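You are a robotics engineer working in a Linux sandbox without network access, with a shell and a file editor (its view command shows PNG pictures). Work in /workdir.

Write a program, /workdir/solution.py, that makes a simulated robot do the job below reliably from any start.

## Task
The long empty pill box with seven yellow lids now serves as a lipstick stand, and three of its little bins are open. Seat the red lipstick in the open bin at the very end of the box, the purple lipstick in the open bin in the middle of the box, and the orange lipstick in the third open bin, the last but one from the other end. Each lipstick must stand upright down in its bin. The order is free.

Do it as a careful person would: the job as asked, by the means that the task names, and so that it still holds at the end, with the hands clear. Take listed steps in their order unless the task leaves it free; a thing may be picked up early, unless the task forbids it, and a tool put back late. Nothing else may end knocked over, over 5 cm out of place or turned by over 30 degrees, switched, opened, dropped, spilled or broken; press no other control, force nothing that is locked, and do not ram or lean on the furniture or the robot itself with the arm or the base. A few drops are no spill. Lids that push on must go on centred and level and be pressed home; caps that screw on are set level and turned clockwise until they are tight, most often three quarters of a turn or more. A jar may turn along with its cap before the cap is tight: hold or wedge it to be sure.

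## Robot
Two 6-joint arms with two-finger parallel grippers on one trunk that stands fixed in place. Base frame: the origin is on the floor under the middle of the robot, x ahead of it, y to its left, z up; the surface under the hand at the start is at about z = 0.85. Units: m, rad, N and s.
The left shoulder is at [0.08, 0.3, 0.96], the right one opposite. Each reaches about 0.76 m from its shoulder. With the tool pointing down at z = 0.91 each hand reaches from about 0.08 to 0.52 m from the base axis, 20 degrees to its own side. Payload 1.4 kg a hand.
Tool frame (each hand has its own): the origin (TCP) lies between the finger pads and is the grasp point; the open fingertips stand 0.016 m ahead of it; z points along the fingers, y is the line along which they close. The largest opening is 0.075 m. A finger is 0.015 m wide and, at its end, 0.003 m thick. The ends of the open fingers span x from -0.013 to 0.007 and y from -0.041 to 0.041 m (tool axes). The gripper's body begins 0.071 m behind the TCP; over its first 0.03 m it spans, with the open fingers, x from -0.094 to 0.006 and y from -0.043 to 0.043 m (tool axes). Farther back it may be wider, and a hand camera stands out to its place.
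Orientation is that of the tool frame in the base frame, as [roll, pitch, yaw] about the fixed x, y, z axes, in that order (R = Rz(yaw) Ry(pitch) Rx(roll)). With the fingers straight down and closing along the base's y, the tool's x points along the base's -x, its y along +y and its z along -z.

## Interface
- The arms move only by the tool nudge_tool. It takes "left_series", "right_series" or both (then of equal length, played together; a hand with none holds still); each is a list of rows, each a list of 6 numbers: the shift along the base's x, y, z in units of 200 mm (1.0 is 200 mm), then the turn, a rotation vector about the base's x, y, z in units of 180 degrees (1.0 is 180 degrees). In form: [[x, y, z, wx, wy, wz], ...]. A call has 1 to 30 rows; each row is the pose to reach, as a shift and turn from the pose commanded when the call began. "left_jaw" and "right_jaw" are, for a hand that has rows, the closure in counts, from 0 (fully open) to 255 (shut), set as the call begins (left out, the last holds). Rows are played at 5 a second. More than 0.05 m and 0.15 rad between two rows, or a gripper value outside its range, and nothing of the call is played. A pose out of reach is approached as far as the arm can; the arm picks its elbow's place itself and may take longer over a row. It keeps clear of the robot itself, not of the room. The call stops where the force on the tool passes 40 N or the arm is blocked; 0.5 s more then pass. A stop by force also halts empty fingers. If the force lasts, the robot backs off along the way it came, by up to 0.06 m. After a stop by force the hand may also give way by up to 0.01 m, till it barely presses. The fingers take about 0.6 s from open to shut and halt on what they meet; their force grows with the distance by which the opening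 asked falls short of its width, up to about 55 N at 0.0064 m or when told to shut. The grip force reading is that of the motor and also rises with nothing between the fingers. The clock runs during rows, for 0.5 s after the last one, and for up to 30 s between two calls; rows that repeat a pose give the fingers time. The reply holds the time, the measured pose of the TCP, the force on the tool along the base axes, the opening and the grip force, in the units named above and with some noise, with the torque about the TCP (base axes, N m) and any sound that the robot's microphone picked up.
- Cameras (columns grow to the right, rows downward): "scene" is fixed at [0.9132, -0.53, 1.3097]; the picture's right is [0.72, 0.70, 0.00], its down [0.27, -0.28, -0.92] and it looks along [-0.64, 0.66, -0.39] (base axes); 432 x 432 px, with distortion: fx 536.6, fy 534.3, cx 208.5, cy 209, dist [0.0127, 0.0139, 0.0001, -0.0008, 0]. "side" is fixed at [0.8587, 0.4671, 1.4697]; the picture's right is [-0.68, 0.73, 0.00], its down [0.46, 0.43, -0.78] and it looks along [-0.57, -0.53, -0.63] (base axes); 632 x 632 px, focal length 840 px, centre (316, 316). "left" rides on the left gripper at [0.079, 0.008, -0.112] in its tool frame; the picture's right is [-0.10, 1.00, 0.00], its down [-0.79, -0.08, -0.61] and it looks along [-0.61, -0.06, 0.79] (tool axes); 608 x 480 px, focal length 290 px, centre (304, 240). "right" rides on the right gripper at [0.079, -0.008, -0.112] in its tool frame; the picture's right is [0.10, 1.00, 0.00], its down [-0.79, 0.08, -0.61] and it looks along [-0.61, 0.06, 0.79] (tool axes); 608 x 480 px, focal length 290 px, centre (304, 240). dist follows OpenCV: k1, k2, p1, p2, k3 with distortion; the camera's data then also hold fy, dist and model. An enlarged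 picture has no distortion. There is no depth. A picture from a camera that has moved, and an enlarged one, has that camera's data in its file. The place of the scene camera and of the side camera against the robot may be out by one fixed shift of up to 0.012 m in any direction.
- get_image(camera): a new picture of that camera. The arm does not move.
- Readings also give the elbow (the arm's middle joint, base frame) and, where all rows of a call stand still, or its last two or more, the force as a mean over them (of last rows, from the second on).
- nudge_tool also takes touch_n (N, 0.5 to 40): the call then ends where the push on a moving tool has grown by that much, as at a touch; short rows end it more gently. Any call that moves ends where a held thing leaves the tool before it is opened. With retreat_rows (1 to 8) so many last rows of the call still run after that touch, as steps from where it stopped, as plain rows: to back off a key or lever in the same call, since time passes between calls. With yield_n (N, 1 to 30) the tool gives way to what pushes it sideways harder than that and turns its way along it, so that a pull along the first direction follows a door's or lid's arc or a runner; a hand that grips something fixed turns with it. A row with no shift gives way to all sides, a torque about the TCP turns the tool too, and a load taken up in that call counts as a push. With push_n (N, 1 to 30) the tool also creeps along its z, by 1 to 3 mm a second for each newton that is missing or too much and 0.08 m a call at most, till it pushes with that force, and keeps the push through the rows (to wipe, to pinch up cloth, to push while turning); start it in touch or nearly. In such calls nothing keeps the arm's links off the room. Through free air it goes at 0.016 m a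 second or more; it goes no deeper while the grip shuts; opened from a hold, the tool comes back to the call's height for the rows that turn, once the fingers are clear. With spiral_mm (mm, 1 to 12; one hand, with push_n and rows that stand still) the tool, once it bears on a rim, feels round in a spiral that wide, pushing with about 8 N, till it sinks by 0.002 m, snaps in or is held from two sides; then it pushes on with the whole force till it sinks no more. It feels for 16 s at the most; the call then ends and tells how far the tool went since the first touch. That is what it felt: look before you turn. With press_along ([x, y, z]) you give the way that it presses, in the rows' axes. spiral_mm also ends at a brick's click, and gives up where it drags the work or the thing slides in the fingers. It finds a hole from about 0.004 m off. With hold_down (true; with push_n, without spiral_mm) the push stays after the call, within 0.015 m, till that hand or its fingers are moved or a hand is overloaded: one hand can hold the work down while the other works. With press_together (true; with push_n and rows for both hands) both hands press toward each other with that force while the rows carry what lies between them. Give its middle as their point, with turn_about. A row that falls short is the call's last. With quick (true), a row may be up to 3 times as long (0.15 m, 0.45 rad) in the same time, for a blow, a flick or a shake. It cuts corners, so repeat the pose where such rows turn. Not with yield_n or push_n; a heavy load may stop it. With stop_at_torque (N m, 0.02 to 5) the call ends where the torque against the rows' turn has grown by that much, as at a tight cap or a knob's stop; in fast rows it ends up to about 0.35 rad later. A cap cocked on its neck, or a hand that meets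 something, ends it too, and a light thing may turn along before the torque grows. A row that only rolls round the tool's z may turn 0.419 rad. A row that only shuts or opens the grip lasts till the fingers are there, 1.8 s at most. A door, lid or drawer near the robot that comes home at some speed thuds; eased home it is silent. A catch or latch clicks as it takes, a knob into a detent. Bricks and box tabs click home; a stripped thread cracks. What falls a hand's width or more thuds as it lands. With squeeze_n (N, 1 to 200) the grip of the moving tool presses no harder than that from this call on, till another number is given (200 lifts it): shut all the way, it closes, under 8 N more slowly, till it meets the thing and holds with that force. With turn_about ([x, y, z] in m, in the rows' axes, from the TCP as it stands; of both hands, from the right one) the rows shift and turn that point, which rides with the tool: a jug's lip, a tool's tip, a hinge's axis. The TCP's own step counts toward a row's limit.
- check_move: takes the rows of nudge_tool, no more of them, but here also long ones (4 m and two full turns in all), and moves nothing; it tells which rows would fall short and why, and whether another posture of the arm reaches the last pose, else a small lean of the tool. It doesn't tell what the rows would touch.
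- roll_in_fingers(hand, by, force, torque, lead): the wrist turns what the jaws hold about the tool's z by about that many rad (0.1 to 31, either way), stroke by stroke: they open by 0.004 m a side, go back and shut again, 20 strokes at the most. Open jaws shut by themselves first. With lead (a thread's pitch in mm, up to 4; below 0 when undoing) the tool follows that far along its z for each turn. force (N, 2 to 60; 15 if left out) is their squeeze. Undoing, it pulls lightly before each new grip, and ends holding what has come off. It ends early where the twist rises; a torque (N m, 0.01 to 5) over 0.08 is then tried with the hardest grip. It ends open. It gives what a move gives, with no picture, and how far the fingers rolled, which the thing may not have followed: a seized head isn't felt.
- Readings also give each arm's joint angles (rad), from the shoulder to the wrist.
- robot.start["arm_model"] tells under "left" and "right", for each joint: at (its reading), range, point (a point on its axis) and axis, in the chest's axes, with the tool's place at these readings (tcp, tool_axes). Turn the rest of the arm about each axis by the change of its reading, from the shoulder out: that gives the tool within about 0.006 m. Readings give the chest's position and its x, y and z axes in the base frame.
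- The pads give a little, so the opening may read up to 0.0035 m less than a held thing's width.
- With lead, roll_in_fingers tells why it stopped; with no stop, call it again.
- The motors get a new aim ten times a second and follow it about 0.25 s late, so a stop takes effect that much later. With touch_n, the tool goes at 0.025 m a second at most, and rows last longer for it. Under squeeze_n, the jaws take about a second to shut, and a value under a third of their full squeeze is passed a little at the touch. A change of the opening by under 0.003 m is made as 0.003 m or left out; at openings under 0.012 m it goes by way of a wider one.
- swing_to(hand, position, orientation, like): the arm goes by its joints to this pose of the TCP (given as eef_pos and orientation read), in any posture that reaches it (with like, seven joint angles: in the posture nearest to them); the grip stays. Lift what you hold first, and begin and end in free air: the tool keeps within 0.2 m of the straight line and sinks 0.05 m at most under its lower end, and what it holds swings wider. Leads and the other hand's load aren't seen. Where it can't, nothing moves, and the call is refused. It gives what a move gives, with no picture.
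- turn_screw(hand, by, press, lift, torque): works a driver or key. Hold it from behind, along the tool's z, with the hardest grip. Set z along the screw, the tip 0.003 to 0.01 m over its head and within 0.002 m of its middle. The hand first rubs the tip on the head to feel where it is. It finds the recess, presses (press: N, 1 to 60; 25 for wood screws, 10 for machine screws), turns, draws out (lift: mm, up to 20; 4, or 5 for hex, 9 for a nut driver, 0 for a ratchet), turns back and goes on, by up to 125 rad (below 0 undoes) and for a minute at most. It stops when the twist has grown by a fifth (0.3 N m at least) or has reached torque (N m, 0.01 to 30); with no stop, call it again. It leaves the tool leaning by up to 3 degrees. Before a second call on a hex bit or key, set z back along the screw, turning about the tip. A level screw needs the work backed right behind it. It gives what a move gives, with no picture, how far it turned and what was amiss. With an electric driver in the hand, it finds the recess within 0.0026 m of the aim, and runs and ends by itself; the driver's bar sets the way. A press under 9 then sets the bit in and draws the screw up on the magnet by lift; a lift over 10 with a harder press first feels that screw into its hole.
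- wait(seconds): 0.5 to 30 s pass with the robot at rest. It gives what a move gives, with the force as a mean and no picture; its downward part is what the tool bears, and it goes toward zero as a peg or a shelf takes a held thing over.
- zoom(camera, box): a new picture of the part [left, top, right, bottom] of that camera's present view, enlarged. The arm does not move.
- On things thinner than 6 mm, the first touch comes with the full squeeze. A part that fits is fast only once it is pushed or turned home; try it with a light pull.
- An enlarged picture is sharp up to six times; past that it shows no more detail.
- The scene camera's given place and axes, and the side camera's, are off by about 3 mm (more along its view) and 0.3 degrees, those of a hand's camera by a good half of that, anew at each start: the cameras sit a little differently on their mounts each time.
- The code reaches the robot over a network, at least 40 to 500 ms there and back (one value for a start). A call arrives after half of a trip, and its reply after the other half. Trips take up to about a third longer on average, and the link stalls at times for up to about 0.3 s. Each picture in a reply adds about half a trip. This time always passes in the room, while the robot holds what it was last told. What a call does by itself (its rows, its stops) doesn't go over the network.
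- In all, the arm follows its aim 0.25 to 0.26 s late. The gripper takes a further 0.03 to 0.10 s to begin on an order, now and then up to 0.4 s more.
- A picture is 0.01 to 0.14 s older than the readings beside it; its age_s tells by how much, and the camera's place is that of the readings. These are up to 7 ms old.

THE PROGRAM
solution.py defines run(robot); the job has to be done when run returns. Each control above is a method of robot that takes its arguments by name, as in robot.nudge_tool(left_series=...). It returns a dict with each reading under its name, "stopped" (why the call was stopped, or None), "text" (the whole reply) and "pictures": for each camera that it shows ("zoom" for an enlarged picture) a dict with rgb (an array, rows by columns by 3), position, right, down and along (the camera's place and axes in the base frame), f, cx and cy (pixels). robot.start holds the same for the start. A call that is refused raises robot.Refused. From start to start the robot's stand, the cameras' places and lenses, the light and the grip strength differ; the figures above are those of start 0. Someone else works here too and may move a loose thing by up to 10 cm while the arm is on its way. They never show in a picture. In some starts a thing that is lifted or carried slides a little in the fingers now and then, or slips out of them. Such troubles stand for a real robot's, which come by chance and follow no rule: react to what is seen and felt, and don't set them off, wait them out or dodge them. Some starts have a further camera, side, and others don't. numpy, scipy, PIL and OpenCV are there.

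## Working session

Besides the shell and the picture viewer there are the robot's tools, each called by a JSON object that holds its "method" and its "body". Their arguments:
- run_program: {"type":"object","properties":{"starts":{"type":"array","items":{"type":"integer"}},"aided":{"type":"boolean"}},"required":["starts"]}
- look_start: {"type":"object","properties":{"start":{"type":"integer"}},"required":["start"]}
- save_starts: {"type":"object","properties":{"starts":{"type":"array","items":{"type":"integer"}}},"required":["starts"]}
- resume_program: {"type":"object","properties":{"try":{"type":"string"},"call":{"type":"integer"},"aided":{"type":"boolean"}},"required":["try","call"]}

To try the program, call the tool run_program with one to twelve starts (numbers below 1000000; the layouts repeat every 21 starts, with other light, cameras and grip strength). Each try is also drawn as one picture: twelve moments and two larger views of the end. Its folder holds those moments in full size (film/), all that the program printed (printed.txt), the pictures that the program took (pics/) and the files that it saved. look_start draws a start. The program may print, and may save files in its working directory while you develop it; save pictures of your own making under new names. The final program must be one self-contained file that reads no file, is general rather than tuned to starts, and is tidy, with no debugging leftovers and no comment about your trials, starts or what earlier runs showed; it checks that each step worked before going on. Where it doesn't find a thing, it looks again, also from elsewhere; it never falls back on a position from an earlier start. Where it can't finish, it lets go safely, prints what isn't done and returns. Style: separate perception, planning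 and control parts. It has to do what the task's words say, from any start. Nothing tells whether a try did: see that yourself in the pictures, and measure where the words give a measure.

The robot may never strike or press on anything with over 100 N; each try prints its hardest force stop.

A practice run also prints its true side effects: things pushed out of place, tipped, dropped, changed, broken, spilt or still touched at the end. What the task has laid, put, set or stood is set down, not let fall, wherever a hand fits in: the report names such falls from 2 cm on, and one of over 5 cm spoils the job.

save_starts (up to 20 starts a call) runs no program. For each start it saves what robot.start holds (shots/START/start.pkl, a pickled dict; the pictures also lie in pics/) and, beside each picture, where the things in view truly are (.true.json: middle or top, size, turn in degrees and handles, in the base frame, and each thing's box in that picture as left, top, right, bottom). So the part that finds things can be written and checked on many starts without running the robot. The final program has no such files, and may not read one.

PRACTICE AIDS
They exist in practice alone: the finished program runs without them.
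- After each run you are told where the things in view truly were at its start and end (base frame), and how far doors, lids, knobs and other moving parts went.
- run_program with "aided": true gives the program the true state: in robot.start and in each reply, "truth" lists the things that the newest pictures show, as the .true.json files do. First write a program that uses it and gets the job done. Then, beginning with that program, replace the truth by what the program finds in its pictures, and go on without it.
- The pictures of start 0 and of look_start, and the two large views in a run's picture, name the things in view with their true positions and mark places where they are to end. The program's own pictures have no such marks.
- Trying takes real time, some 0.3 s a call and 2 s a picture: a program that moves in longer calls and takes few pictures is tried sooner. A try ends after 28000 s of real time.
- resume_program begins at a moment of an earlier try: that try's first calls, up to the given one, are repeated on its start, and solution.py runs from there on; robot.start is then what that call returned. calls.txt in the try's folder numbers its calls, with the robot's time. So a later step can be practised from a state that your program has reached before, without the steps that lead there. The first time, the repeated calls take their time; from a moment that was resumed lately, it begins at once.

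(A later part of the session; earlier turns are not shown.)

```bash
cd /workdir/dev; cat p1_percept_b.py p2_plan.py
```

```text
def ring(radius, height, count=24):
    angles = np.arange(count) * 2 * np.pi / count
    return np.column_stack([radius * np.cos(angles), radius * np.sin(angles), np.full(count, height)])


def tube(low, high, radius=RADIUS):
    return np.vstack([ring(radius, low), ring(radius, high)])


def lipstick_outline(view, colour, pose, box, gripped_at):
    """The edges of a lipstick whose foot is at the pose's origin and whose cap is along its z."""
    if view.depth(pose(tube(0, LENGTH))).min() < 0.03:
        return []
    pixel_radius = RADIUS * view.f / view.depth(pose.p)
    points, normals = outline(view, pose(tube(0, LENGTH)), np.clip(pixel_radius / 10, 1.0, 4.0))
    height = (points - pose.p) @ pose.z
    seam = pose(ring(RADIUS, SEAM, 48))
    outward = unit(seam - pose([0, 0, SEAM]))
    facing = (outward * unit(view.camera.p - seam)).sum(axis=1) > 0.3
    seam, outward = seam[facing], outward[facing]
    tangent = unit(view.project(seam + 1e-4 * np.cross(pose.z, outward)) - view.project(seam))
    across = tangent[:, ::-1] * [1, -1]
    toward_cap = view.project(seam + 1e-3 * pose.z) - view.project(seam)
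    across *= np.sign((across * toward_cap).sum(axis=1, keepdims=True))
    bare = np.ones(len(points), bool) if box is None else ~box.hides(view, points)
    if gripped_at is not None:
        bare &= (np.abs(height - gripped_at) > 0.02) | (height > LENGTH - 1e-4)
    base = bare & (height < SEAM - 0.002)
    cap = bare & (height > SEAM + 0.002) & ~view.lookup("other cap", view.project(points))
    return [(colour, points[base], normals[base]), (colour, seam, across),
            ("dark", points[cap], normals[cap])]


def lipstick_match(view, colour, pose, box):
    """How well a lipstick there explains the picture (0 to 1)."""
    if view.depth(pose(tube(-0.008, LENGTH))).min() < 0.03:
        return 0.0
    blur = 1.5 * view.depth(pose.p) / view.f + 0.0005
    angles, heights = np.meshgrid(np.arange(24) * np.pi / 12, np.arange(0.001, LENGTH, 0.002))
    outward = np.column_stack([np.cos(angles).ravel(), np.sin(angles).ravel(), np.zeros(angles.size)])
    heights = heights.ravel()
    points = pose(RADIUS * outward + heights[:, None] * UP)
    facing = ((outward @ pose.R.T) * unit(view.camera.p - points)).sum(axis=1)
    pixels = view.project(points)
    shown = (facing > 0.6 * facing.max()) & view.contains(pixels)
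    if box is not None:
        shown &= ~box.hides(view, points - blur * UP)
    base = shown & (heights > blur) & (heights < SEAM - blur)
    cap = shown & (heights > SEAM + blur) & (heights < LENGTH - blur) & ~view.lookup("other cap", pixels)
    if base.sum() < 6 or cap.sum() < 20:
        return 0.0
    patch = view.colours[colour] > 0.5
    own = (patch & paint(view, [pose(tube(-blur, SEAM + blur, RADIUS + blur))])).sum()
    near = (patch & paint(view, [pose(tube(-0.008, SEAM + 0.008, RADIUS + 0.008))])).sum()
    coloured = (view.lookup(colour, pixels[base]) > 0.4).mean()
    capped = (view.lookup("dull", pixels[cap]) > 0.4).mean()
    sight = unit(pose.p - view.camera.p)
    onward = unit(pose.z - sight * (sight @ pose.z))
    end = pose([0, 0, LENGTH]) + (RADIUS * abs(sight @ pose.z) + blur + 0.001) * onward
    beyond = view.project(end + np.outer([0, 0.002, 0.004], onward))
    runs_on = ((view.lookup("dull", beyond) > 0.4) & ~view.lookup("other cap", beyond)).mean()
    return min(coloured / 0.9, 1) * min(capped / 0.8, 1) * (1 - 0.2 * runs_on) * own / max(near, 1)


def fit_lipstick(view, colour, guess, stiffness, box, gripped_at=None):
    """Refine a guess of a lipstick; returns its pose and how well that fits (0 to 1)."""
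    widest = int(np.clip(0.8 * RADIUS * view.f / max(view.depth(guess.p), 0.05), 4, 40))
    reaches = [widest, widest, widest, (widest + 3) // 2, (widest + 9) // 4, 3, 3]
    pose, agree = fit_outline(view, lambda at: lipstick_outline(view, colour, at, box, gripped_at),
                              guess, stiffness, reaches)
    return guess.redirected(pose.z, pose.p), lipstick_match(view, colour, pose, box) * np.sqrt(agree)


def clarity(view, pose):
    """How plainly a lipstick shows its colours (0.25 to 1): seen end-on, its side mirrors the room."""
    sight = unit(pose([0, 0, SEAM]) - view.camera.p)
    return np.interp(np.linalg.norm(np.cross(sight, pose.z)), (0.25, 0.7), (0.25, 1))


def floor_under(pose, box):
    """The height of the counter, or of a bin's floor, under a lipstick's foot."""
    return TABLE_Z + BIN_FLOOR * (box is not None and box.covers(pose.p))


def plausibility(pose, box, play):
    """Less than 1 for a lipstick that sinks into the floor by more than the camera's play explains."""
    sunk = floor_under(pose, box) - pose(tube(0, LENGTH))[:, 2].min()
    return 1 - 0.2 * ramp(sunk - 0.001 * play ** 2, 0.002, 0.006)


def blobs(view, colour):
    """Middle and area of each patch of a colour."""
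    mask = cv2.morphologyEx((view.colours[colour] > 0.5).astype(np.uint8), cv2.MORPH_CLOSE,
                            np.ones((3, 3), np.uint8))
    _, _, stats, middles = cv2.connectedComponentsWithStats(mask)
    return [blob for blob in zip(middles[1:], stats[1:, cv2.CC_STAT_AREA]) if blob[1] >= 12]


def directions(tilts, count):
    """Unit vectors at these tilts from the vertical (degrees), evenly spread in heading."""
    return np.array([np.sin(tilt) * heading(angle) + np.cos(tilt) * UP for tilt in np.radians(tilts)
                     for angle in np.arange(count) * 2 * np.pi / count])


def guess_lipsticks(view, colour, axes, heights, count):
    """Likely poses with one of these axes and the middle of the base at one of these heights."""
    middles = []
    for (pixel, area), z in product(blobs(view, colour), heights):
        middle = view.at_height(pixel, TABLE_Z + z)
        if in_workspace(middle) and 6e-5 < area * (view.depth(middle) / view.f) ** 2 < 13e-4:
            middles.append(middle)
    if not middles:
        return []
    middles, axes = np.repeat(middles, len(axes), axis=0), np.tile(axes, (len(middles), 1))
    sight = unit(middles - view.camera.p)
    aside = unit(np.cross(axes, sight) + 1e-9)
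    onward = np.cross(sight, aside)

    def share(name, along, offsets=(0.0,)):
        return np.mean([view.lookup(name, view.project(middles + a * axes + offset))
                        for a in along for offset in offsets], axis=0)

    beside = (0.016 * aside, -0.016 * aside)
    scores = (share(colour, (-0.008, 0, 0.008)) + share("dull", (0.026, 0.036, 0.046, 0.054))
              - share(colour, (0,), beside) - 0.4 * share("dull", (0.03, 0.05), beside)
              - 0.2 * share("dull", (LENGTH - SEAM / 2,), (0.014 * onward,)))
    chosen = best_apart(scores, np.hstack([middles, 0.03 * axes]), count, 0.015)
    return [pose_along(axes[i], middles[i] - axes[i] * SEAM / 2) for i in chosen if scores[i] > 0.7]


def find_lipstick(view, colour, box, play, expected, enough):
    """A lipstick's pose and its fit, or None and 0; play is the doubt in the camera's tilt (degrees).

    The plainest explanation that fits well enough is taken: as expected, seated, standing, lying
    or leaning.
    """
    resting = stiffness_of([0.05, 0.05, 0.0005 * play ** 2], [play, play, 30])
    free = stiffness_of([0.05, 0.05, 0.008], 20)
    seats = [box.seat(name) for name in BIN_OF] if box is not None else []
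    explanations = [
        (resting, lambda: [seat for seat in seats if view.lookup(
            colour, view.project(seat(ring(RADIUS / 2, SEAM - 0.004)))).max() > 0.5]),
        (resting, lambda: guess_lipsticks(view, colour, UP[None], [SEAM / 2], 2)),
        (resting, lambda: guess_lipsticks(view, colour, directions([90], 24), [RADIUS], 3)),
        (free, lambda: guess_lipsticks(view, colour, directions([15, 35, 55, 75, 90, 110], 16),
                                       [0.018, 0.034], 4)),
    ]
    best, best_fit = None, 0.0
    if expected is not None:
        pose, fit = fit_lipstick(view, colour, settled(expected, box), resting, box)
        if fit > 0.55 * clarity(view, pose):
            best, best_fit = pose, min(fit / clarity(view, pose), 1)
    for stiffness, guesses in explanations:
        if best_fit > enough:
            break
        to_beat = max(0.55, best_fit + 0.08)
        for guess in guesses():
            pose, fit = fit_lipstick(view, colour, guess, stiffness, box)
            fit *= plausibility(pose, box, play)
            if fit > to_beat:
                best, best_fit, to_beat = pose, fit, fit
    return best, best_fit


def find_held(view, colour, expected, tool, box):
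    """The pose of a lipstick in the fingers, where it may have slid or swung; None if it is not seen."""
    swings = range(-2, 3) if clarity(view, expected) > 0.5 else [0]
    best, to_beat = None, 0.55
    for slide, swing in sorted(product(range(-3, 3), swings), key=np.linalg.norm):
        R = turn(0.25 * swing * tool.R[:, 1])
        guess = Pose(R, tool.p - R @ tool.p) @ expected.shifted(0.008 * slide * expected.z)
        stiffness = stiffness_of([0.002, 0.002, 0.02], 3, guess.R)
        pose, fit = fit_lipstick(view, colour, guess, stiffness, box, (tool.p - guess.p) @ guess.z)
        if fit > to_beat:
            best, to_beat = pose, fit + 0.03
        if fit > 0.82:
            break
    return best


def triangulate(sightings):
    """The pose that agrees best with sightings (eye, pose, fit), and their support: about 1 for each."""
    def ends(pose):
        return pose([[0, 0, 0], [0, 0, LENGTH]])[..., None]

    def support(pose):
        misses = np.linalg.norm((across @ (ends(pose) - seen))[..., 0], axis=2).max(axis=1)
        return sum(fit / (1 + (miss / 0.006) ** 2) for (_, _, fit), miss in zip(sightings, misses))

    if not sightings:
        return None, 0.0
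    seen = np.array([ends(pose) for _, pose, _ in sightings])
    rays = unit(seen[..., 0] - np.array([eye for eye, _, _ in sightings])[:, None])
    across = np.eye(3) - 0.99 * rays[..., None] * rays[..., None, :]
    poses = [pose for _, pose, _ in sightings]
    for pair in map(list, combinations(range(len(sightings)), 2)):
        foot, top = np.linalg.solve(across[pair].sum(axis=0), (across @ seen)[pair].sum(axis=0))[..., 0]
        poses.append(pose_along(unit(top - foot), (foot + top - LENGTH * unit(top - foot)) / 2))
    best = max(poses, key=support)
    return best, support(best)


def settled(pose, box):
    """The pose made exact where it nearly stands in a bin or on the counter, or nearly lies there."""
    tilt, floor = angle_between(pose.z, UP), floor_under(pose, box)
    if tilt < 9 and abs(pose.p[2] - floor) < 0.009:
        return pose.redirected(UP, [*pose.p[:2], floor])
    if abs(tilt - 90) < 9 and abs(pose([0, 0, LENGTH / 2])[2] - TABLE_Z - RADIUS) < 0.009:
        return pose.redirected(unit(pose.z * [1, 1, 0]), [*pose.p[:2], TABLE_Z + RADIUS])
    return pose


def shows_whole(view, pose, shape):
    """Whether a lipstick lies wholly in the picture, clear of the spheres of a shape."""
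    pixels = view.project(pose(tube(0, LENGTH, RADIUS + 0.002)))
    shape = shape[view.depth(shape[:, :3]) > 0.03]
    widths = (shape[:, 3] + 0.005) * view.f / view.depth(shape[:, :3])
    gaps = np.linalg.norm(pixels[:, None] - view.project(shape[:, :3]), axis=2)
    return view.contains(pixels, 3).all() and np.all(gaps > widths)


def levelling(box, pivot):
    """The correction, turning about pivot, that puts a box as it was seen level on the counter."""
    R = turn_between(box.pose.z, UP)
    turned = Pose(R, pivot - R @ pivot)
    return turned.shifted((TABLE_Z - turned(box.pose.p)[2]) * UP)


class Scene:
    """What is known of the box, the lipsticks at rest, free spots and tool poses that have failed."""

    def __init__(self):
        self.box, self.lipsticks, self.spots, self.failures = None, {}, [], []

    def move_box(self, box):
        """Take in a new sighting of the box; what stands in it goes along."""
        for colour, pose in self.lipsticks.items():
            if self.box is not None and self.box.covers(pose.p):
                self.lipsticks[colour] = box.pose @ self.box.pose.inverse() @ pose
        self.box = box

    def note(self, colour, pose):
        """Take in where a lipstick rests; None if that is not known."""
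        self.lipsticks.pop(colour, None)
        if pose is not None:
            self.lipsticks[colour] = settled(pose, self.box)

    def find(self, view, colour, play, expected=None, enough=0.85):
        """A lipstick's pose in a view and its fit, allowing for its cap to merge with the others'."""
        caps = [pose(tube(SEAM - 0.005, LENGTH + 0.002, RADIUS + 0.002))
                for other, pose in self.lipsticks.items() if other != colour]
        view.colours["other cap"] = paint(view, caps)
        return find_lipstick(view, colour, self.box, play, expected, enough)

    def is_seated(self, colour):
        if colour not in self.lipsticks or self.box is None:
            return False
        off = self.box.seat(colour).inverse() @ self.lipsticks[colour]
        return np.all(np.abs(off.p) < [0.015, 0.010, 0.001]) and angle_between(off.z, UP) < 1

    def farthest(self):
        """How far ahead the known things reach."""
        points = [pose.p for pose in self.lipsticks.values()]
        if self.box is not None:
            points += list(np.concatenate(self.box.lids()))
        return max(point[0] for point in points or [WORK_MIDDLE])

    def note_spots(self):
        """Where lipsticks stand on the counter, and just beside, there is room to set one down."""
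        for pose in self.lipsticks.values():
            if np.allclose([pose.z[2], pose.p[2]], [1, TABLE_Z]):
                for nearer, aside in product((0, 0.035), (0, -0.06, 0.06)):
                    spot = pose.p + [-nearer, aside, 0]
                    if all(np.linalg.norm(spot - other) > 0.03 for other in self.spots):
                        self.spots.append(spot)


# ----------------------------------------------------------------------------------------------
# Planning
# ----------------------------------------------------------------------------------------------

GRIP_HEIGHT = 0.052  # on the cap, so that the fingers stay well above the lids
FULL, WIDE, NARROW = 0.075, 0.050, 0.034  # openings of the fingers
HOVER = 0.044  # of a carried lipstick over where it rests
STANDOFF = 0.10  # the hand comes in and backs out this far along its fingers
MARGINS = (0.002, -0.001, -0.004)  # from the hand to other things; for want of room it brushes them
JOINT_RESERVE = np.array([0.06, 0.06, 0.4, 0.06, 0.06, 0.06])  # rad kept from each joint's stops


class Kinematics:
    """An arm's joints, from the robot's own description; works on many postures at once."""

    def __init__(self, model, chest):
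        used = np.linalg.norm(model["axis"], axis=1) > 0.5
        self.rest = np.array(model["at"])[used]
        self.low, self.high = np.array(model["range"])[used].T + [JOINT_RESERVE, -JOINT_RESERVE]
        self.axes = unit(np.array(model["axis"])[used]) @ chest.R.T
        self.points = chest(np.array(model["point"])[used])
        tool_axes = Rotation.from_matrix(np.transpose(model["tool_axes"])).as_matrix()
        self.tool = chest @ Pose(tool_axes, np.array(model["tcp"]))

    def forward(self, postures):
        """Tool axes, tool places and Jacobians for rows of joint angles."""
        R, p = np.tile(np.eye(3), (len(postures), 1, 1)), np.zeros((len(postures), 3))
        axes, points = [], []
        for axis, point, angles in zip(self.axes, self.points, (postures - self.rest).T):
            axes.append(R @ axis)
            points.append(R @ point + p)
            R = R @ turn(angles[:, None] * axis)
            p = points[-1] - R @ point
        tcp = R @ self.tool.p + p
        columns = [np.hstack([np.cross(a, tcp - c), a]) for a, c in zip(axes, points)]
        return R @ self.tool.R, tcp, np.stack(columns, axis=2)

    def poses(self, postures):
        R, p, _ = self.forward(np.atleast_2d(postures))
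        return [Pose(*placement) for placement in zip(R, p)]

    def solve(self, poses):
        """The nearest joint angles for each pose, and their room (rad; -1 if out of reach)."""
        goal_R, goal_p = np.array([pose.R for pose in poses]), np.array([pose.p for pose in poses])
        postures = np.tile(self.rest, (len(poses), 1))
        weights = np.array([1, 1, 1, 0.2, 0.2, 0.2])
        for damping in np.geomspace(3e-3, 1e-6, 24):
            R, p, jacobian = self.forward(postures)
            error = np.hstack([goal_p - p, turn_of(goal_R @ R.transpose(0, 2, 1))]) * weights
            if np.abs(error).max() < 1e-6:
                break
            jacobian = jacobian * weights[:, None]
            pull = (error[:, None] @ jacobian)[:, 0]
            jacobian = jacobian * np.where(pull < 0, postures > self.low, postures < self.high)[:, None]
            across = jacobian.transpose(0, 2, 1)
            step = np.linalg.solve(across @ jacobian + damping * np.eye(6), across @ error[..., None])
            postures = np.clip(postures + np.clip(step[..., 0], -0.4, 0.4), self.low, self.high)
        room = np.minimum(postures - self.low, self.high - postures).min(axis=1)
        return postures, np.where(np.linalg.norm(error, axis=1) < 5e-4, room, -1.0)


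def hand_shape(opening, grip=None):
    """Spheres (x, y, z, radius in the tool frame) that fill the hand, its camera and what it grips."""
    # Sections of a finger: z, least x, greatest x and thickness.
    finger = ((0.0145, -0.006, 0.001, 0.003), (0.008, -0.011, 0.005, 0.004),
              (-0.005, -0.017, 0.004, 0.007), (-0.025, -0.030, 0.001, 0.012),
              (-0.045, -0.047, -0.002, 0.018), (-0.060, -0.080, -0.005, 0.024))
    fingers = [(x, side * (opening + thickness) / 2, z, thickness / 2)
               for z, low, high, thickness in finger
               for x in np.linspace(low, high, 3) for side in (1, -1)]
    palm = [(x, y, -0.086, 0.016) for x in np.linspace(-0.08, -0.008, 4) for y in (-0.028, 0, 0.028)]
    wrist = [(-0.045, 0, z, 0.036) for z in np.linspace(-0.12, -0.24, 5)] + [(-0.083, 0, -0.11, 0.02)]
    camera = [(x, 0, -0.13, 0.008) for x in np.linspace(0, 0.07, 6)] + [(0.085, 0, -0.122, 0.025)]
    load = [] if grip is None else list(lipstick_shape(grip.inverse()))
    return np.array(fingers + palm + wrist + camera + load)


def lipstick_shape(pose):
    middles = pose(np.linspace(RADIUS, LENGTH - RADIUS, 5)[:, None] * UP)
    return np.column_stack([middles, np.full(len(middles), RADIUS + 0.002)])


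def obstacles(scene, but):
    """The box and all lipsticks but one as rounded blocks: (pose, low corner, high corner, radius)."""
    blocks = [(pose, [0, 0, 0.005], [0, 0, LENGTH - 0.005], RADIUS)
              for colour, pose in scene.lipsticks.items() if colour != but]
    if scene.box is not None:
        front = HINGE[0] + LID_SPAN[0]
        blocks.append((scene.box.pose, [front, -BOX_HALF[1], 0], [*BOX_HALF, LID_TOP], 0))
        blocks += [(scene.box.hinge(index, True), [LID_SPAN[0], -LID_WIDTH / 2, -0.001],
                    [0, LID_WIDTH / 2, 0.002], 0) for index in BIN_OF.values()]
    return blocks


def clearances(scene, poses, shape, but):
    """How far each sphere, at each pose, stays above the counter and from the obstacles."""
    R, p = np.array([pose.R for pose in poses]), np.array([pose.p for pose in poses])
    points = shape[:, :3] @ R.transpose(0, 2, 1) + p[:, None]
    heights = points[..., 2] - TABLE_Z
    # What lies behind the box and the lipsticks is not surveyed, so the hand keeps out of there.
    gaps = np.maximum(scene.farthest() + 0.04 - points[..., 0], heights - 0.22)
    for pose, low, high, radius in obstacles(scene, but):
        local = pose.inverse()(points)
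        gaps = np.minimum(gaps, np.linalg.norm(local - np.clip(local, low, high), axis=-1) - radius)
    return heights - shape[:, 3], gaps - shape[:, 3]


def grip_at(lean, depth, height=GRIP_HEIGHT):
    """The tool's pose in a lipstick's frame, with the fingers on its sides.

    The fingers lean this far (degrees) from the way down the lipstick; a positive lean has the
    camera on the foot's side.  The TCP stops short of the lipstick's axis by depth.
    """
    return Pose(turn([0, np.radians(180 - lean), 0]), np.array([-np.sign(lean) * depth, 0, height]))


def grips_for(pose):
    """Lists of grips with their opening: by the cap, else lower down, else end to end."""
    depth = 0.0 if angle_between(pose.z, UP) < 30 else 0.009
    for height, opening in zip((GRIP_HEIGHT, GRIP_HEIGHT, 0.035, 0.018), (WIDE, NARROW, NARROW, NARROW)):
        yield [grip_at(lean, depth, height) for lean in range(-140, 141, 5)], opening
    across = turn([[np.pi / 2, 0, 0], [-np.pi / 2, 0, 0]])
    yield [Pose(R, LENGTH / 2 * UP - R @ [-0.006, 0, 0.016]) for R in across], FULL


def spun(pose, step=10):
    """The pose in all its turns about its own z."""
    return [Pose(pose.R @ R, pose.p) for R in turn(np.radians(np.arange(0, 360, step))[:, None] * UP)]


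def backed(tool, distance):
    """The tool's pose drawn back along its fingers."""
    return tool.shifted(-distance * tool.z)


def keeps_failing(scene, tool):
    """Whether two picks have already gone wrong with the tool at about this pose."""
    offsets = [failed.inverse() @ tool for failed in scene.failures]
    return sum(np.linalg.norm(off.p) < 0.02 and np.linalg.norm(turn_of(off.R)) < 0.4
               for off in offsets) >= 2


@dataclass
class Reach:
    """One way for a hand to hold a lipstick that is at rest."""
    hand: "Hand"
    resting: Pose
    grip: Pose
    opening: float
    score: float


def reaches(scene, hand, colour, restings, grip, opening, margin=MARGINS[0]):
    """The ways to hold a lipstick at any of these poses with this grip, the best first."""
    if not restings:
        return []
    tools = [resting @ grip for resting in restings]
    swept = np.vstack([hand_shape(opening) - [0, 0, back, 0] for back in (0, 0.025, 0.05)])
    above, apart = clearances(scene, tools, swept, colour)
    fingertips = swept[:, 3] < 0.004
    above, apart = np.where(fingertips, 8 * above, above).min(axis=1), apart.min(axis=1)
    clear = [i for i in np.flatnonzero((above > 0.005) & (apart > margin))
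             if not keeps_failing(scene, tools[i])]
    if not clear:
        return []
    tools = [tools[i] for i in clear]
    postures, room = hand.solve(tools + [backed(tool, STANDOFF) for tool in tools]
                                + [tool.shifted(HOVER * UP) for tool in tools])
    room = room.reshape(3, -1).min(axis=0)
    wrist_bend = np.square(postures[:len(tools), -2:] - [np.pi / 2, 0]).sum(axis=1)
    askew = np.array([1 - (tool.R[:, 1] @ scene.box.pose.R[:, 1]) ** 2 for tool in tools])
    steep = np.array([(tool.z[2] + 0.7) ** 2 for tool in tools])
    scores = (1.5 * ramp(room, 0, 0.5) + ramp(above[clear], 0, 0.025) + ramp(apart[clear], 0, 0.015)
              - 0.15 * wrist_bend - 0.2 * askew - steep)
    return [Reach(hand, restings[clear[k]], grip, opening, scores[k])
            for k in np.argsort(-scores) if room[k] > 0.02]


def destinations(scene, hands, colour):
    """Lists of poses to put a lipstick: in its bin, else standing, else lying handy to be stood up."""
    def roomy(poses):
        shape = lipstick_shape(pose_along(UP, np.zeros(3)))
        return [pose for pose in poses if clearances(scene, [pose], shape, colour)[1].min() > 0.025]

    seat = scene.box.seat(colour)
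    taken = any(np.linalg.norm(lipstick_shape(pose)[:, :2] - seat.p[:2], axis=1).min() < 0.02
                for other, pose in scene.lipsticks.items() if other != colour)
    yield [] if taken else spun(seat)
    standing = roomy(pose_along(UP, spot) for spot in scene.spots)
    yield [turned for pose in standing for turned in spun(pose, 15)]
    lying = roomy(pose_along(axis, spot + RADIUS * UP - axis * LENGTH / 2)
                  for spot in scene.spots for axis in directions([90], 24))
    lying = [spun(pose, 180)[1] for pose in lying]
    handy = [reach.resting for hand in hands
             for reach in reaches(scene, hand, colour, lying, grip_at(-50, 0.009), WIDE)]
    yield [turned for pose in handy for turned in spun(pose, 45)]


def plan_pick(scene, hands, colour):
    """How to take a lipstick so that it can be put at the best destination; None if there is no way."""
    pose = pose_along(scene.lipsticks[colour].z, scene.lipsticks[colour].p)
    for margin, (grips, opening) in product(MARGINS, grips_for(pose)):
        picks = [found[0] for hand, grip in product(hands, grips)
                 if (found := reaches(scene, hand, colour, spun(pose), grip, opening, margin))]
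        for restings in destinations(scene, hands, colour) if picks else ():
            pairs = [(pick.score + puts[0].score, pick) for pick in picks
                     if (puts := reaches(scene, pick.hand, colour, restings, pick.grip, opening))]
            if pairs:
                return max(pairs, key=lambda pair: pair[0])[1]
    return None


def plan_put(scene, hands, hand, colour, grip):
    """Where and how to put the lipstick that a hand holds; None if there is no way."""
    by_ends = abs(grip.R[2, 1]) > 0.7
    for restings in destinations(scene, hands, colour):
        for opening in (FULL,) if by_ends else (WIDE, NARROW):
            if puts := reaches(scene, hand, colour, restings, grip, opening):
                return puts[0]
    return None


def plan_path(scene, hand, goal, shape):
    """Poses that take a shape on the hand to the goal, rising no more than it takes to pass clear."""
    def gap(poses):
        return min(each.min() for each in clearances(scene, poses, shape, None))

    ends = [hand.pose, goal]
    wanted = min(0.02, gap(ends) - 0.003)
    best, best_gap = None, -np.inf
    for level in TABLE_Z + np.array([0, 0.11, 0.14, 0.18, 0.23]):
        raised = [pose.shifted(max(level - pose.p[2], 0) * UP) for pose in ends]
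        corners = hand.solve([ends[0], *raised, ends[1]])[0]
        path = hand.poses(np.vstack([np.linspace(a, b, 2 + int(np.abs(b - a).max() / 0.06))[1:]
                                     for a, b in zip(corners, corners[1:])]))
        if gap(path) > best_gap:
            best, best_gap = path, gap(path)
        if best_gap > wanted:
            break
    return best


def facing(target, lean, azimuth, distance):
    """The tool's pose when it points at a target from some distance, its camera underneath."""
    R = turn(np.radians(azimuth) * UP) @ turn([0, np.radians(180 - lean), 0])
    return backed(Pose(R, np.asarray(target, float)), distance)
```

```bash
cd /workdir/dev; cat p3_control.py p4_task.py
```

```text
# ----------------------------------------------------------------------------------------------
# Control
# ----------------------------------------------------------------------------------------------

SQUEEZE = 15  # N
FAST, SLOW = 0.025, 0.007  # m a row
# By how much (rad) each joint trails its command when it turns down, and when it turns up.
JOINT_LAG = np.array([[-4, -14.5, -9.5, -10, -6.5, -6], [4, 10, 5.5, 5.5, 7, 6]]) / 1000


class Mishap(Exception):
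    """A step did not go as planned."""


def subdivided(poses, shift, angle):
    """The poses after the first, with more between so that no step is longer than these."""
    steps = []
    for a, b in zip(poses, poses[1:]):
        move, rotation = b.p - a.p, turn_of(b.R @ a.R.T)
        count = int(max(np.linalg.norm(move) / shift, np.linalg.norm(rotation) / angle)) + 1
        steps += [Pose(turn(rotation * share) @ a.R, a.p + move * share)
                  for share in np.arange(1, count + 1) / count]
    return steps


class Hand:
    """One arm.  Its poses are true ones: the readings, plus the error that its camera has shown."""

    def __init__(self, robot, side):
        self.robot, self.side = robot, side
        self.outward = 1 if side == "left" else -1
        chest = Pose(np.transpose(robot.start["chest axes"]), np.array(robot.start["chest position"]))
        self.kinematics = Kinematics(robot.start["arm_model"][side], chest)
        self.error_turn, self.error_shift = np.eye(3), np.zeros(3)
        self.take_readings(robot.start)
        self.aim, self.aim_doubt, self.is_shut = self.reading, 0.0, False

    def take_readings(self, reply):
        self.reading = Pose(Rotation.from_euler("xyz", reply[f"{self.side}_orientation"]).as_matrix(),
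                            np.array(reply[f"{self.side}_eef_pos"]))
        self.opening = reply[f"{self.side}_opening"]

    def as_true(self, reading):
        return Pose(self.error_turn @ reading.R, reading.p + self.error_shift)

    def as_read(self, pose):
        return Pose(self.error_turn.T @ pose.R, pose.p - self.error_shift)

    @property
    def pose(self):
        return self.as_true(self.reading)

    def correct(self, correction):
        """Take in that the hand truly is where this correction puts it."""
        true = correction @ self.pose
        self.error_turn, self.error_shift = true.R @ self.reading.R.T, true.p - self.reading.p

    def solve(self, poses):
        return self.kinematics.solve([self.as_read(pose) for pose in poses])

    def poses(self, postures):
        return [self.as_true(pose) for pose in self.kinematics.poses(postures)]

    def look(self):
        view = View(self.robot.get_image(camera=self.side)["pictures"][self.side])
        view.camera = self.pose @ self.reading.inverse() @ view.camera
        return view

    def play(self, aims, **options):
        """Command these poses (as read) one after the other."""
        aims = subdivided([self.aim] + aims, 0.045, 0.14)
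        for first in range(0, len(aims), 30):
            batch = aims[first:first + 30]
            rows = [np.r_[(aim.p - self.aim.p) / 0.2, turn_of(aim.R @ self.aim.R.T) / np.pi].tolist()
                    for aim in batch]
            try:
                reply = self.robot.nudge_tool(**{f"{self.side}_series": rows}, **options)
            except self.robot.Refused as refusal:
                raise Mishap(f"a move was refused: {refusal}") from refusal
            self.take_readings(reply)
            if reply["stopped"]:
                self.aim, self.aim_doubt = self.reading, 0.0
                raise Mishap(reply["stopped"])
            if "out of reach" in reply["text"]:
                self.aim, self.aim_doubt = self.reading, 1.0
                raise Mishap("a pose is out of reach")
            self.aim = batch[-1]

    def follow(self, path, speed):
        """Go along a path, leading each joint by what its friction holds it back."""
        steps = subdivided([self.reading] + [self.as_read(pose) for pose in path], speed, 0.09)
        aimed, *postures = self.kinematics.solve([self.aim, self.reading] + steps)[0]
        lead, leading = aimed - postures[0], []
        for posture, motion in zip(postures, np.diff(postures, axis=0, append=postures[-1:])):
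            lead = np.clip(lead + 3 * motion, *JOINT_LAG)
            leading.append(posture + lead)
        self.play(self.kinematics.poses(leading + leading[-1:]))
        if self.aim_doubt and speed == FAST and len(steps) > 5:
            self.correct_aim(*self.kinematics.poses(postures[-1]))

    def correct_aim(self, expected):
        """A pose out of reach leaves the command in doubt; where free moves end shows it again."""
        miss, twist = self.reading.p - expected.p, turn_of(self.reading.R @ expected.R.T)
        self.aim = Pose(turn(self.aim_doubt * twist) @ self.aim.R, self.aim.p + self.aim_doubt * miss)
        self.aim_doubt /= 1 + self.aim_doubt

    def nudge(self, shift):
        self.play([self.aim.shifted(shift)] * 2)

    def relax(self):
        """Stop pressing on whatever the hand has met."""
        self.play([self.reading] * 2)

    def go_to(self, goal):
        """Go straight to a pose nearby and work off what the arm falls short; False if it is held up."""
        last_gap = np.inf
        for _ in range(5):
            miss, twist = goal.p - self.pose.p, turn_of(goal.R @ self.pose.R.T)
            gap = np.linalg.norm(miss)
            if gap > max(0.005, last_gap - 0.001):
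                self.relax()
                return False
            if gap > 0.005 or np.linalg.norm(twist) > 0.03:
                self.follow([goal], SLOW)
            elif np.any(np.abs(miss) > [0.002, 0.0012, 0.004]):
                self.nudge(miss)
            else:
                break
            last_gap = gap
        return True

    def lower_to(self, height, beyond):
        """Go down to a height and on by up to beyond, in small steps, until something bears the load."""
        self.rise(height + 0.01 - self.pose.p[2])
        lowest, lag = height - beyond, self.pose.p[2] - self.aim.p[2]
        while self.pose.p[2] > lowest + 0.001 and self.pose.p[2] - self.aim.p[2] < lag + 0.011:
            self.nudge(-np.clip(self.pose.p[2] - lowest, 0.002, 0.005) * UP)
        self.relax()

    def rise(self, by):
        self.follow([self.pose.shifted(by * UP)], SLOW)

    def open_to(self, opening):
        self.is_shut = False
        self.play([self.aim] * 5, **{f"{self.side}_jaw": round(255 * (1 - opening / FULL))})

    def shut(self):
        self.is_shut = True
        self.play([self.aim] * 7, squeeze_n=SQUEEZE, **{f"{self.side}_jaw": 255})

    @property
    def holds(self):
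        """Whether the fingers are shut on a lipstick, across it or end to end."""
        return self.is_shut and any(abs(self.opening - width) < 0.0055 for width in (2 * RADIUS, LENGTH))


# ----------------------------------------------------------------------------------------------
# The job
# ----------------------------------------------------------------------------------------------

FIXED_PLAY, FINE_PLAY, ROUGH_PLAY = 0.3, 0.8, 4.0  # doubt in a camera's tilt (degrees)
LOOKOUTS = ((-0.03, 0.0), (-0.03, 0.2), (-0.13, 0.1))  # places to look at: before and beside the box
MOST_TRIES = 16  # at each lipstick
IMPASSE_COST = 3  # tries forfeited when there is nothing to try


class Impasse(Mishap):
    """There is nothing to try as things stand."""


class Job:
    """Puts perception, planning and control together, and checks each step by sight."""

    def __init__(self, robot):
        self.robot = robot
        self.hands = [Hand(robot, side) for side in ("left", "right")]
        self.fixed_cameras = [name for name in ("scene", "side") if name in robot.start["pictures"]]
        self.scene = Scene()
        self.last_pick = None

    def undone(self):
        return [colour for colour in BIN_OF if not self.scene.is_seated(colour)]

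    # Looking

    def look(self, hand):
        """A hand's view, levelled by the box where that shows, and the play that is left in it."""
        view = hand.look()
        box = find_box(view, ROUGH_PLAY, self.scene.box)
        if box is None:
            return view, ROUGH_PLAY
        correction = levelling(box, hand.pose.p)
        hand.correct(correction)
        view.camera = correction @ view.camera
        self.scene.move_box(Box(correction @ box.pose, box.way))
        return view, FINE_PLAY

    def clear_sightings(self, hand, view, play, colours, grip=None):
        """Colour, pose and fit of each of these lipsticks that a hand's levelled view shows clearly."""
        shape = hand_shape(hand.opening, grip)
        shape[:, :3] = hand.pose(shape[:, :3])
        for colour in colours if play == FINE_PLAY else ():
            pose, fit = self.scene.find(view, colour, play, self.scene.lipsticks.get(colour))
            if fit > 0.7 and shows_whole(view, pose, shape):
                yield colour, pose, fit

    def note_others(self, hand, view, play, but, grip=None):
        """Keep up with the other lipsticks that are not yet seated."""
        others = [colour for colour in self.undone() if colour != but]
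        for colour, pose, _ in self.clear_sightings(hand, view, play, others, grip):
            self.scene.note(colour, pose)

    def look_from(self, hand, target, distance):
        """Bring one hand's camera to bear on a place, with the other hand out of the way."""
        self.park(but=hand)
        self.travel(hand, facing(target, 45, -20 * hand.outward, distance))

    def views_around(self):
        """Views with their play and their hand: one of each camera, then more from other places."""
        for name in self.fixed_cameras:
            yield View(self.robot.get_image(camera=name)["pictures"][name]), FIXED_PLAY, None
        for hand in self.hands:
            yield hand.look(), ROUGH_PLAY, hand
        for (ahead, aside), hand in product(LOOKOUTS, self.hands):
            middle = WORK_MIDDLE if self.scene.box is None else self.scene.box.pose.p
            self.look_from(hand, middle + [ahead, aside * hand.outward, 0], 0.19)
            yield hand.look(), ROUGH_PLAY, hand

    def survey(self, colours):
        """Look around until the box and these lipsticks are found, and tie the hands to the box."""
        anchored, sightings = False, {colour: [] for colour in colours}
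        for count, (view, play, hand) in enumerate(self.views_around(), 1):
            box = find_box(view, play, self.scene.box)
            if box is not None:
                if not anchored:
                    pivot = box.pose.p if hand is None else hand.pose.p
                    self.scene.move_box(Box(levelling(box, pivot) @ box.pose, box.way))
                    anchored = True
                correction = self.scene.box.pose @ box.pose.inverse()
                view.camera, play = correction @ view.camera, min(play, FINE_PLAY)
                if hand is not None:
                    hand.correct(correction)
            for colour, seen in sightings.items():
                pose, fit = self.scene.find(view, colour, play)
                if fit > 0.65:
                    seen.append((view.camera.p, pose, fit))
            found = {colour: triangulate(seen) for colour, seen in sightings.items()}
            if (anchored and count >= len(self.fixed_cameras + self.hands)
                    and all(support > 1.25 for _, support in found.values())):
                break
        if not anchored:
            raise Impasse("the box is not to be seen")
        for colour, (pose, _) in found.items():
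            self.scene.note(colour, pose)
        if not self.scene.spots:
            self.scene.note_spots()

    def inspect(self):
        """Look at the bins from both sides; a lipstick counts as seated only if it is seen so."""
        best_fits = {}
        for hand in self.hands:
            self.look_from(hand, self.scene.box.pose.p + 0.025 * UP, 0.15)
            for colour, pose, fit in self.clear_sightings(hand, *self.look(hand), BIN_OF):
                if fit > best_fits.get(colour, 0):
                    best_fits[colour] = fit
                    self.scene.note(colour, pose)
        for colour in BIN_OF.keys() - best_fits:
            self.scene.note(colour, None)
        if self.undone():
            raise Mishap(f"not seen seated: {', '.join(self.undone())}")

    # Moving

    def travel(self, hand, goal, grip=None):
        hand.follow(plan_path(self.scene, hand, goal, hand_shape(hand.opening, grip)), FAST)

    def park(self, but=None):
        """Move the hands up to their own sides, where their cameras overlook the counter."""
        for hand in self.hands:
            goal = facing([0.41, 0.29 * hand.outward, TABLE_Z + 0.19], 50, -35 * hand.outward, 0)
            if hand is not but and np.linalg.norm(hand.pose.p - goal.p) > 0.04:
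                self.travel(hand, goal)

    def relocate(self, colour, resting, grip, view, play, enough):
        """The pose of the lipstick that a hand is coming in on, as a new view shows it."""
        pose, _ = self.scene.find(view, colour, max(play, 1.5), resting, enough)
        if pose is None and clarity(view, resting) > 0.6:
            self.scene.note(colour, None)
            raise Mishap(f"the {colour} lipstick is not where it was")
        pose = pose or resting
        self.scene.note(colour, pose)
        axis = self.scene.lipsticks[colour].z
        seen = resting.redirected(axis, pose.p + grip.p[2] * (pose.z - axis))
        if np.linalg.norm(seen.p - resting.p) > 0.03 or angle_between(seen.z, resting.z) > 15:
            raise Mishap(f"the {colour} lipstick has moved")
        return seen

    def close_in(self, hand, colour, resting, grip):
        """Bring the open fingers round a lipstick by sight; returns where it rests."""
        view, play = self.look(hand)
        self.note_others(hand, view, play, colour)
        resting = self.relocate(colour, resting, grip, view, play, enough=0.85)
        for distance in (0.045, 0, 0, 0, 0):
            goal = backed(resting @ grip, distance)
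            if not hand.go_to(goal) and goal.p[2] < TABLE_Z + 0.03:
                # Fingertips that have met the counter are as far round a lying lipstick as they get.
                short = hand.pose.p - goal.p
                if np.all(np.abs(short - 0.008 * UP) < 0.005):
                    return resting.shifted(short[2] * UP)
            resting = self.relocate(colour, resting, grip, hand.look(), play, enough=0.6)
            if np.all(np.abs(hand.pose.inverse()((resting @ grip).p)) < [0.004, 0.0025, 0.004]):
                return resting
        raise Mishap(f"the fingers do not get round the {colour} lipstick")

    def pick_up(self, colour, reach):
        """Grip a lipstick and lift it; returns the grip."""
        hand, self.last_pick = reach.hand, reach
        hand.open_to(reach.opening)
        self.travel(hand, backed(reach.resting @ reach.grip, STANDOFF))
        grip = self.close_in(hand, colour, reach.resting, reach.grip).inverse() @ hand.pose
        hand.shut()
        self.scene.note(colour, None)
        if not hand.holds:
            raise Mishap(f"the fingers missed the {colour} lipstick")
        hand.rise(HOVER)
        return grip

    def measure_grip(self, hand, colour, grip):
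        """Look at the held lipstick and the box; returns the present grip, the view and its play."""
        if not hand.holds:
            raise Mishap(f"the {colour} lipstick has left the fingers")
        view, play = self.look(hand)
        expected = hand.pose @ grip.inverse()
        pose = find_held(view, colour, expected, hand.pose, self.scene.box)
        if pose is not None:
            grip = expected.redirected(pose.z, pose.p).inverse() @ hand.pose
        return grip, view, play

    def lower_into_place(self, hand, colour, grip, resting):
        """Line the held lipstick up over its place and lower it; returns the grip and if it is down."""
        in_bin = self.scene.box.covers(resting.p)
        on_box = self.scene.box.pose.inverse() @ resting
        for _ in range(6):
            grip, _, play = self.measure_grip(hand, colour, grip)
            if in_bin and play != FINE_PLAY:
                raise Mishap("the box does not show under the hand")
            if in_bin:
                resting = self.scene.box.pose @ on_box
            held = hand.pose @ grip.inverse()
            miss, tilt = resting.p + HOVER * UP - held.p, angle_between(resting.z, held.z)
            if np.linalg.norm(miss[:2]) > 0.025 or tilt > 12:
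                return grip, False
            if tilt < 3 and np.all(np.abs(miss[:2]) < ([0.003, 0.002] if in_bin else 0.01)):
                break
            hand.go_to(resting.shifted(HOVER * UP) @ grip)
        else:
            return grip, False
        hand.lower_to((resting @ grip).p[2], -0.001 if in_bin else 0.02)
        grip, _, play = self.measure_grip(hand, colour, grip)
        if (hand.pose @ grip.inverse()).p[2] < resting.p[2] + (0.005 if play == FINE_PLAY else 0.012):
            return grip, True
        hand.rise(HOVER)
        return grip, False

    def put_down(self, hand, colour, grip):
        """Carry the held lipstick to the best place that its grip allows, and set it down there."""
        for _ in range(5):
            grip, view, play = self.measure_grip(hand, colour, grip)
            self.note_others(hand, view, play, colour, grip)
            reach = plan_put(self.scene, self.hands, hand, colour, grip)
            if reach is None:
                break
            self.travel(hand, reach.resting.shifted(HOVER * UP) @ grip, grip)
            grip, is_down = self.lower_into_place(hand, colour, grip, reach.resting)
            if is_down:
                return self.let_go(hand, colour, reach.opening, hand.pose @ grip.inverse())
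        raise Mishap(f"the {colour} lipstick cannot be set down")

    def let_go(self, hand, colour, opening, expected):
        """Open, back out along the fingers and see how the lipstick has been left."""
        hand.open_to(opening)
        hand.follow([backed(hand.pose, STANDOFF)], SLOW)
        view, play = self.look(hand)
        pose, fit = self.scene.find(view, colour, play, expected)
        if fit < 0.65:
            raise Mishap(f"the {colour} lipstick does not show where it was set down")
        self.scene.note(colour, pose)

    def clear_hands(self):
        """Put back what a hand still holds, and move both hands out of the way."""
        pick = self.last_pick
        if pick is not None:
            pick.hand.rise(max(TABLE_Z + 0.1 - pick.hand.pose.p[2], 0))
            if pick.hand.holds:
                taken_at = pick.resting @ pick.grip
                self.travel(pick.hand, taken_at.shifted(HOVER * UP), pick.grip)
                pick.hand.lower_to(taken_at.p[2], 0.02)
                pick.hand.open_to(pick.opening)
                pick.hand.follow([backed(pick.hand.pose, STANDOFF)], SLOW)
            self.last_pick = None
        self.park()

    # The whole

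    def move(self, colour):
        """Bring a lipstick to its bin, or a step nearer to it."""
        if colour not in self.scene.lipsticks:
            raise Impasse(f"the {colour} lipstick is not to be seen")
        reach = plan_pick(self.scene, self.hands, colour)
        if reach is None:
            raise Impasse(f"there is no way to take the {colour} lipstick")
        self.park(but=reach.hand)
        try:
            grip = self.pick_up(colour, reach)
        except Mishap:
            self.scene.failures.append(reach.resting @ reach.grip)
            raise
        self.put_down(reach.hand, colour, grip)

    def work(self):
        """Take turns at the lipsticks until all are seen seated; after a mishap, look afresh."""
        tries, surveyed = dict.fromkeys(BIN_OF, 0), False
        while tries[colour := min(self.undone() or BIN_OF, key=tries.get)] < MOST_TRIES:
            tries[colour] += 1
            try:
                if not surveyed:
                    self.clear_hands()
                    self.survey(self.undone())
                    surveyed = True
                if colour in self.undone():
                    self.move(colour)
                if not self.undone():
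                    self.inspect()
                    break
            except Mishap as mishap:
                print(f"Looking afresh: {mishap}.")
                if isinstance(mishap, Impasse):
                    tries[colour] += IMPASSE_COST
                surveyed = False
        try:
            self.clear_hands()
        except Mishap as mishap:
            print(f"The hands are not parked: {mishap}.")


def run(robot):
    job = Job(robot)
    job.work()
    undone = job.undone()
    print(f"Not seated: {', '.join(undone)}." if undone else "All three lipsticks stand in their bins.")
```

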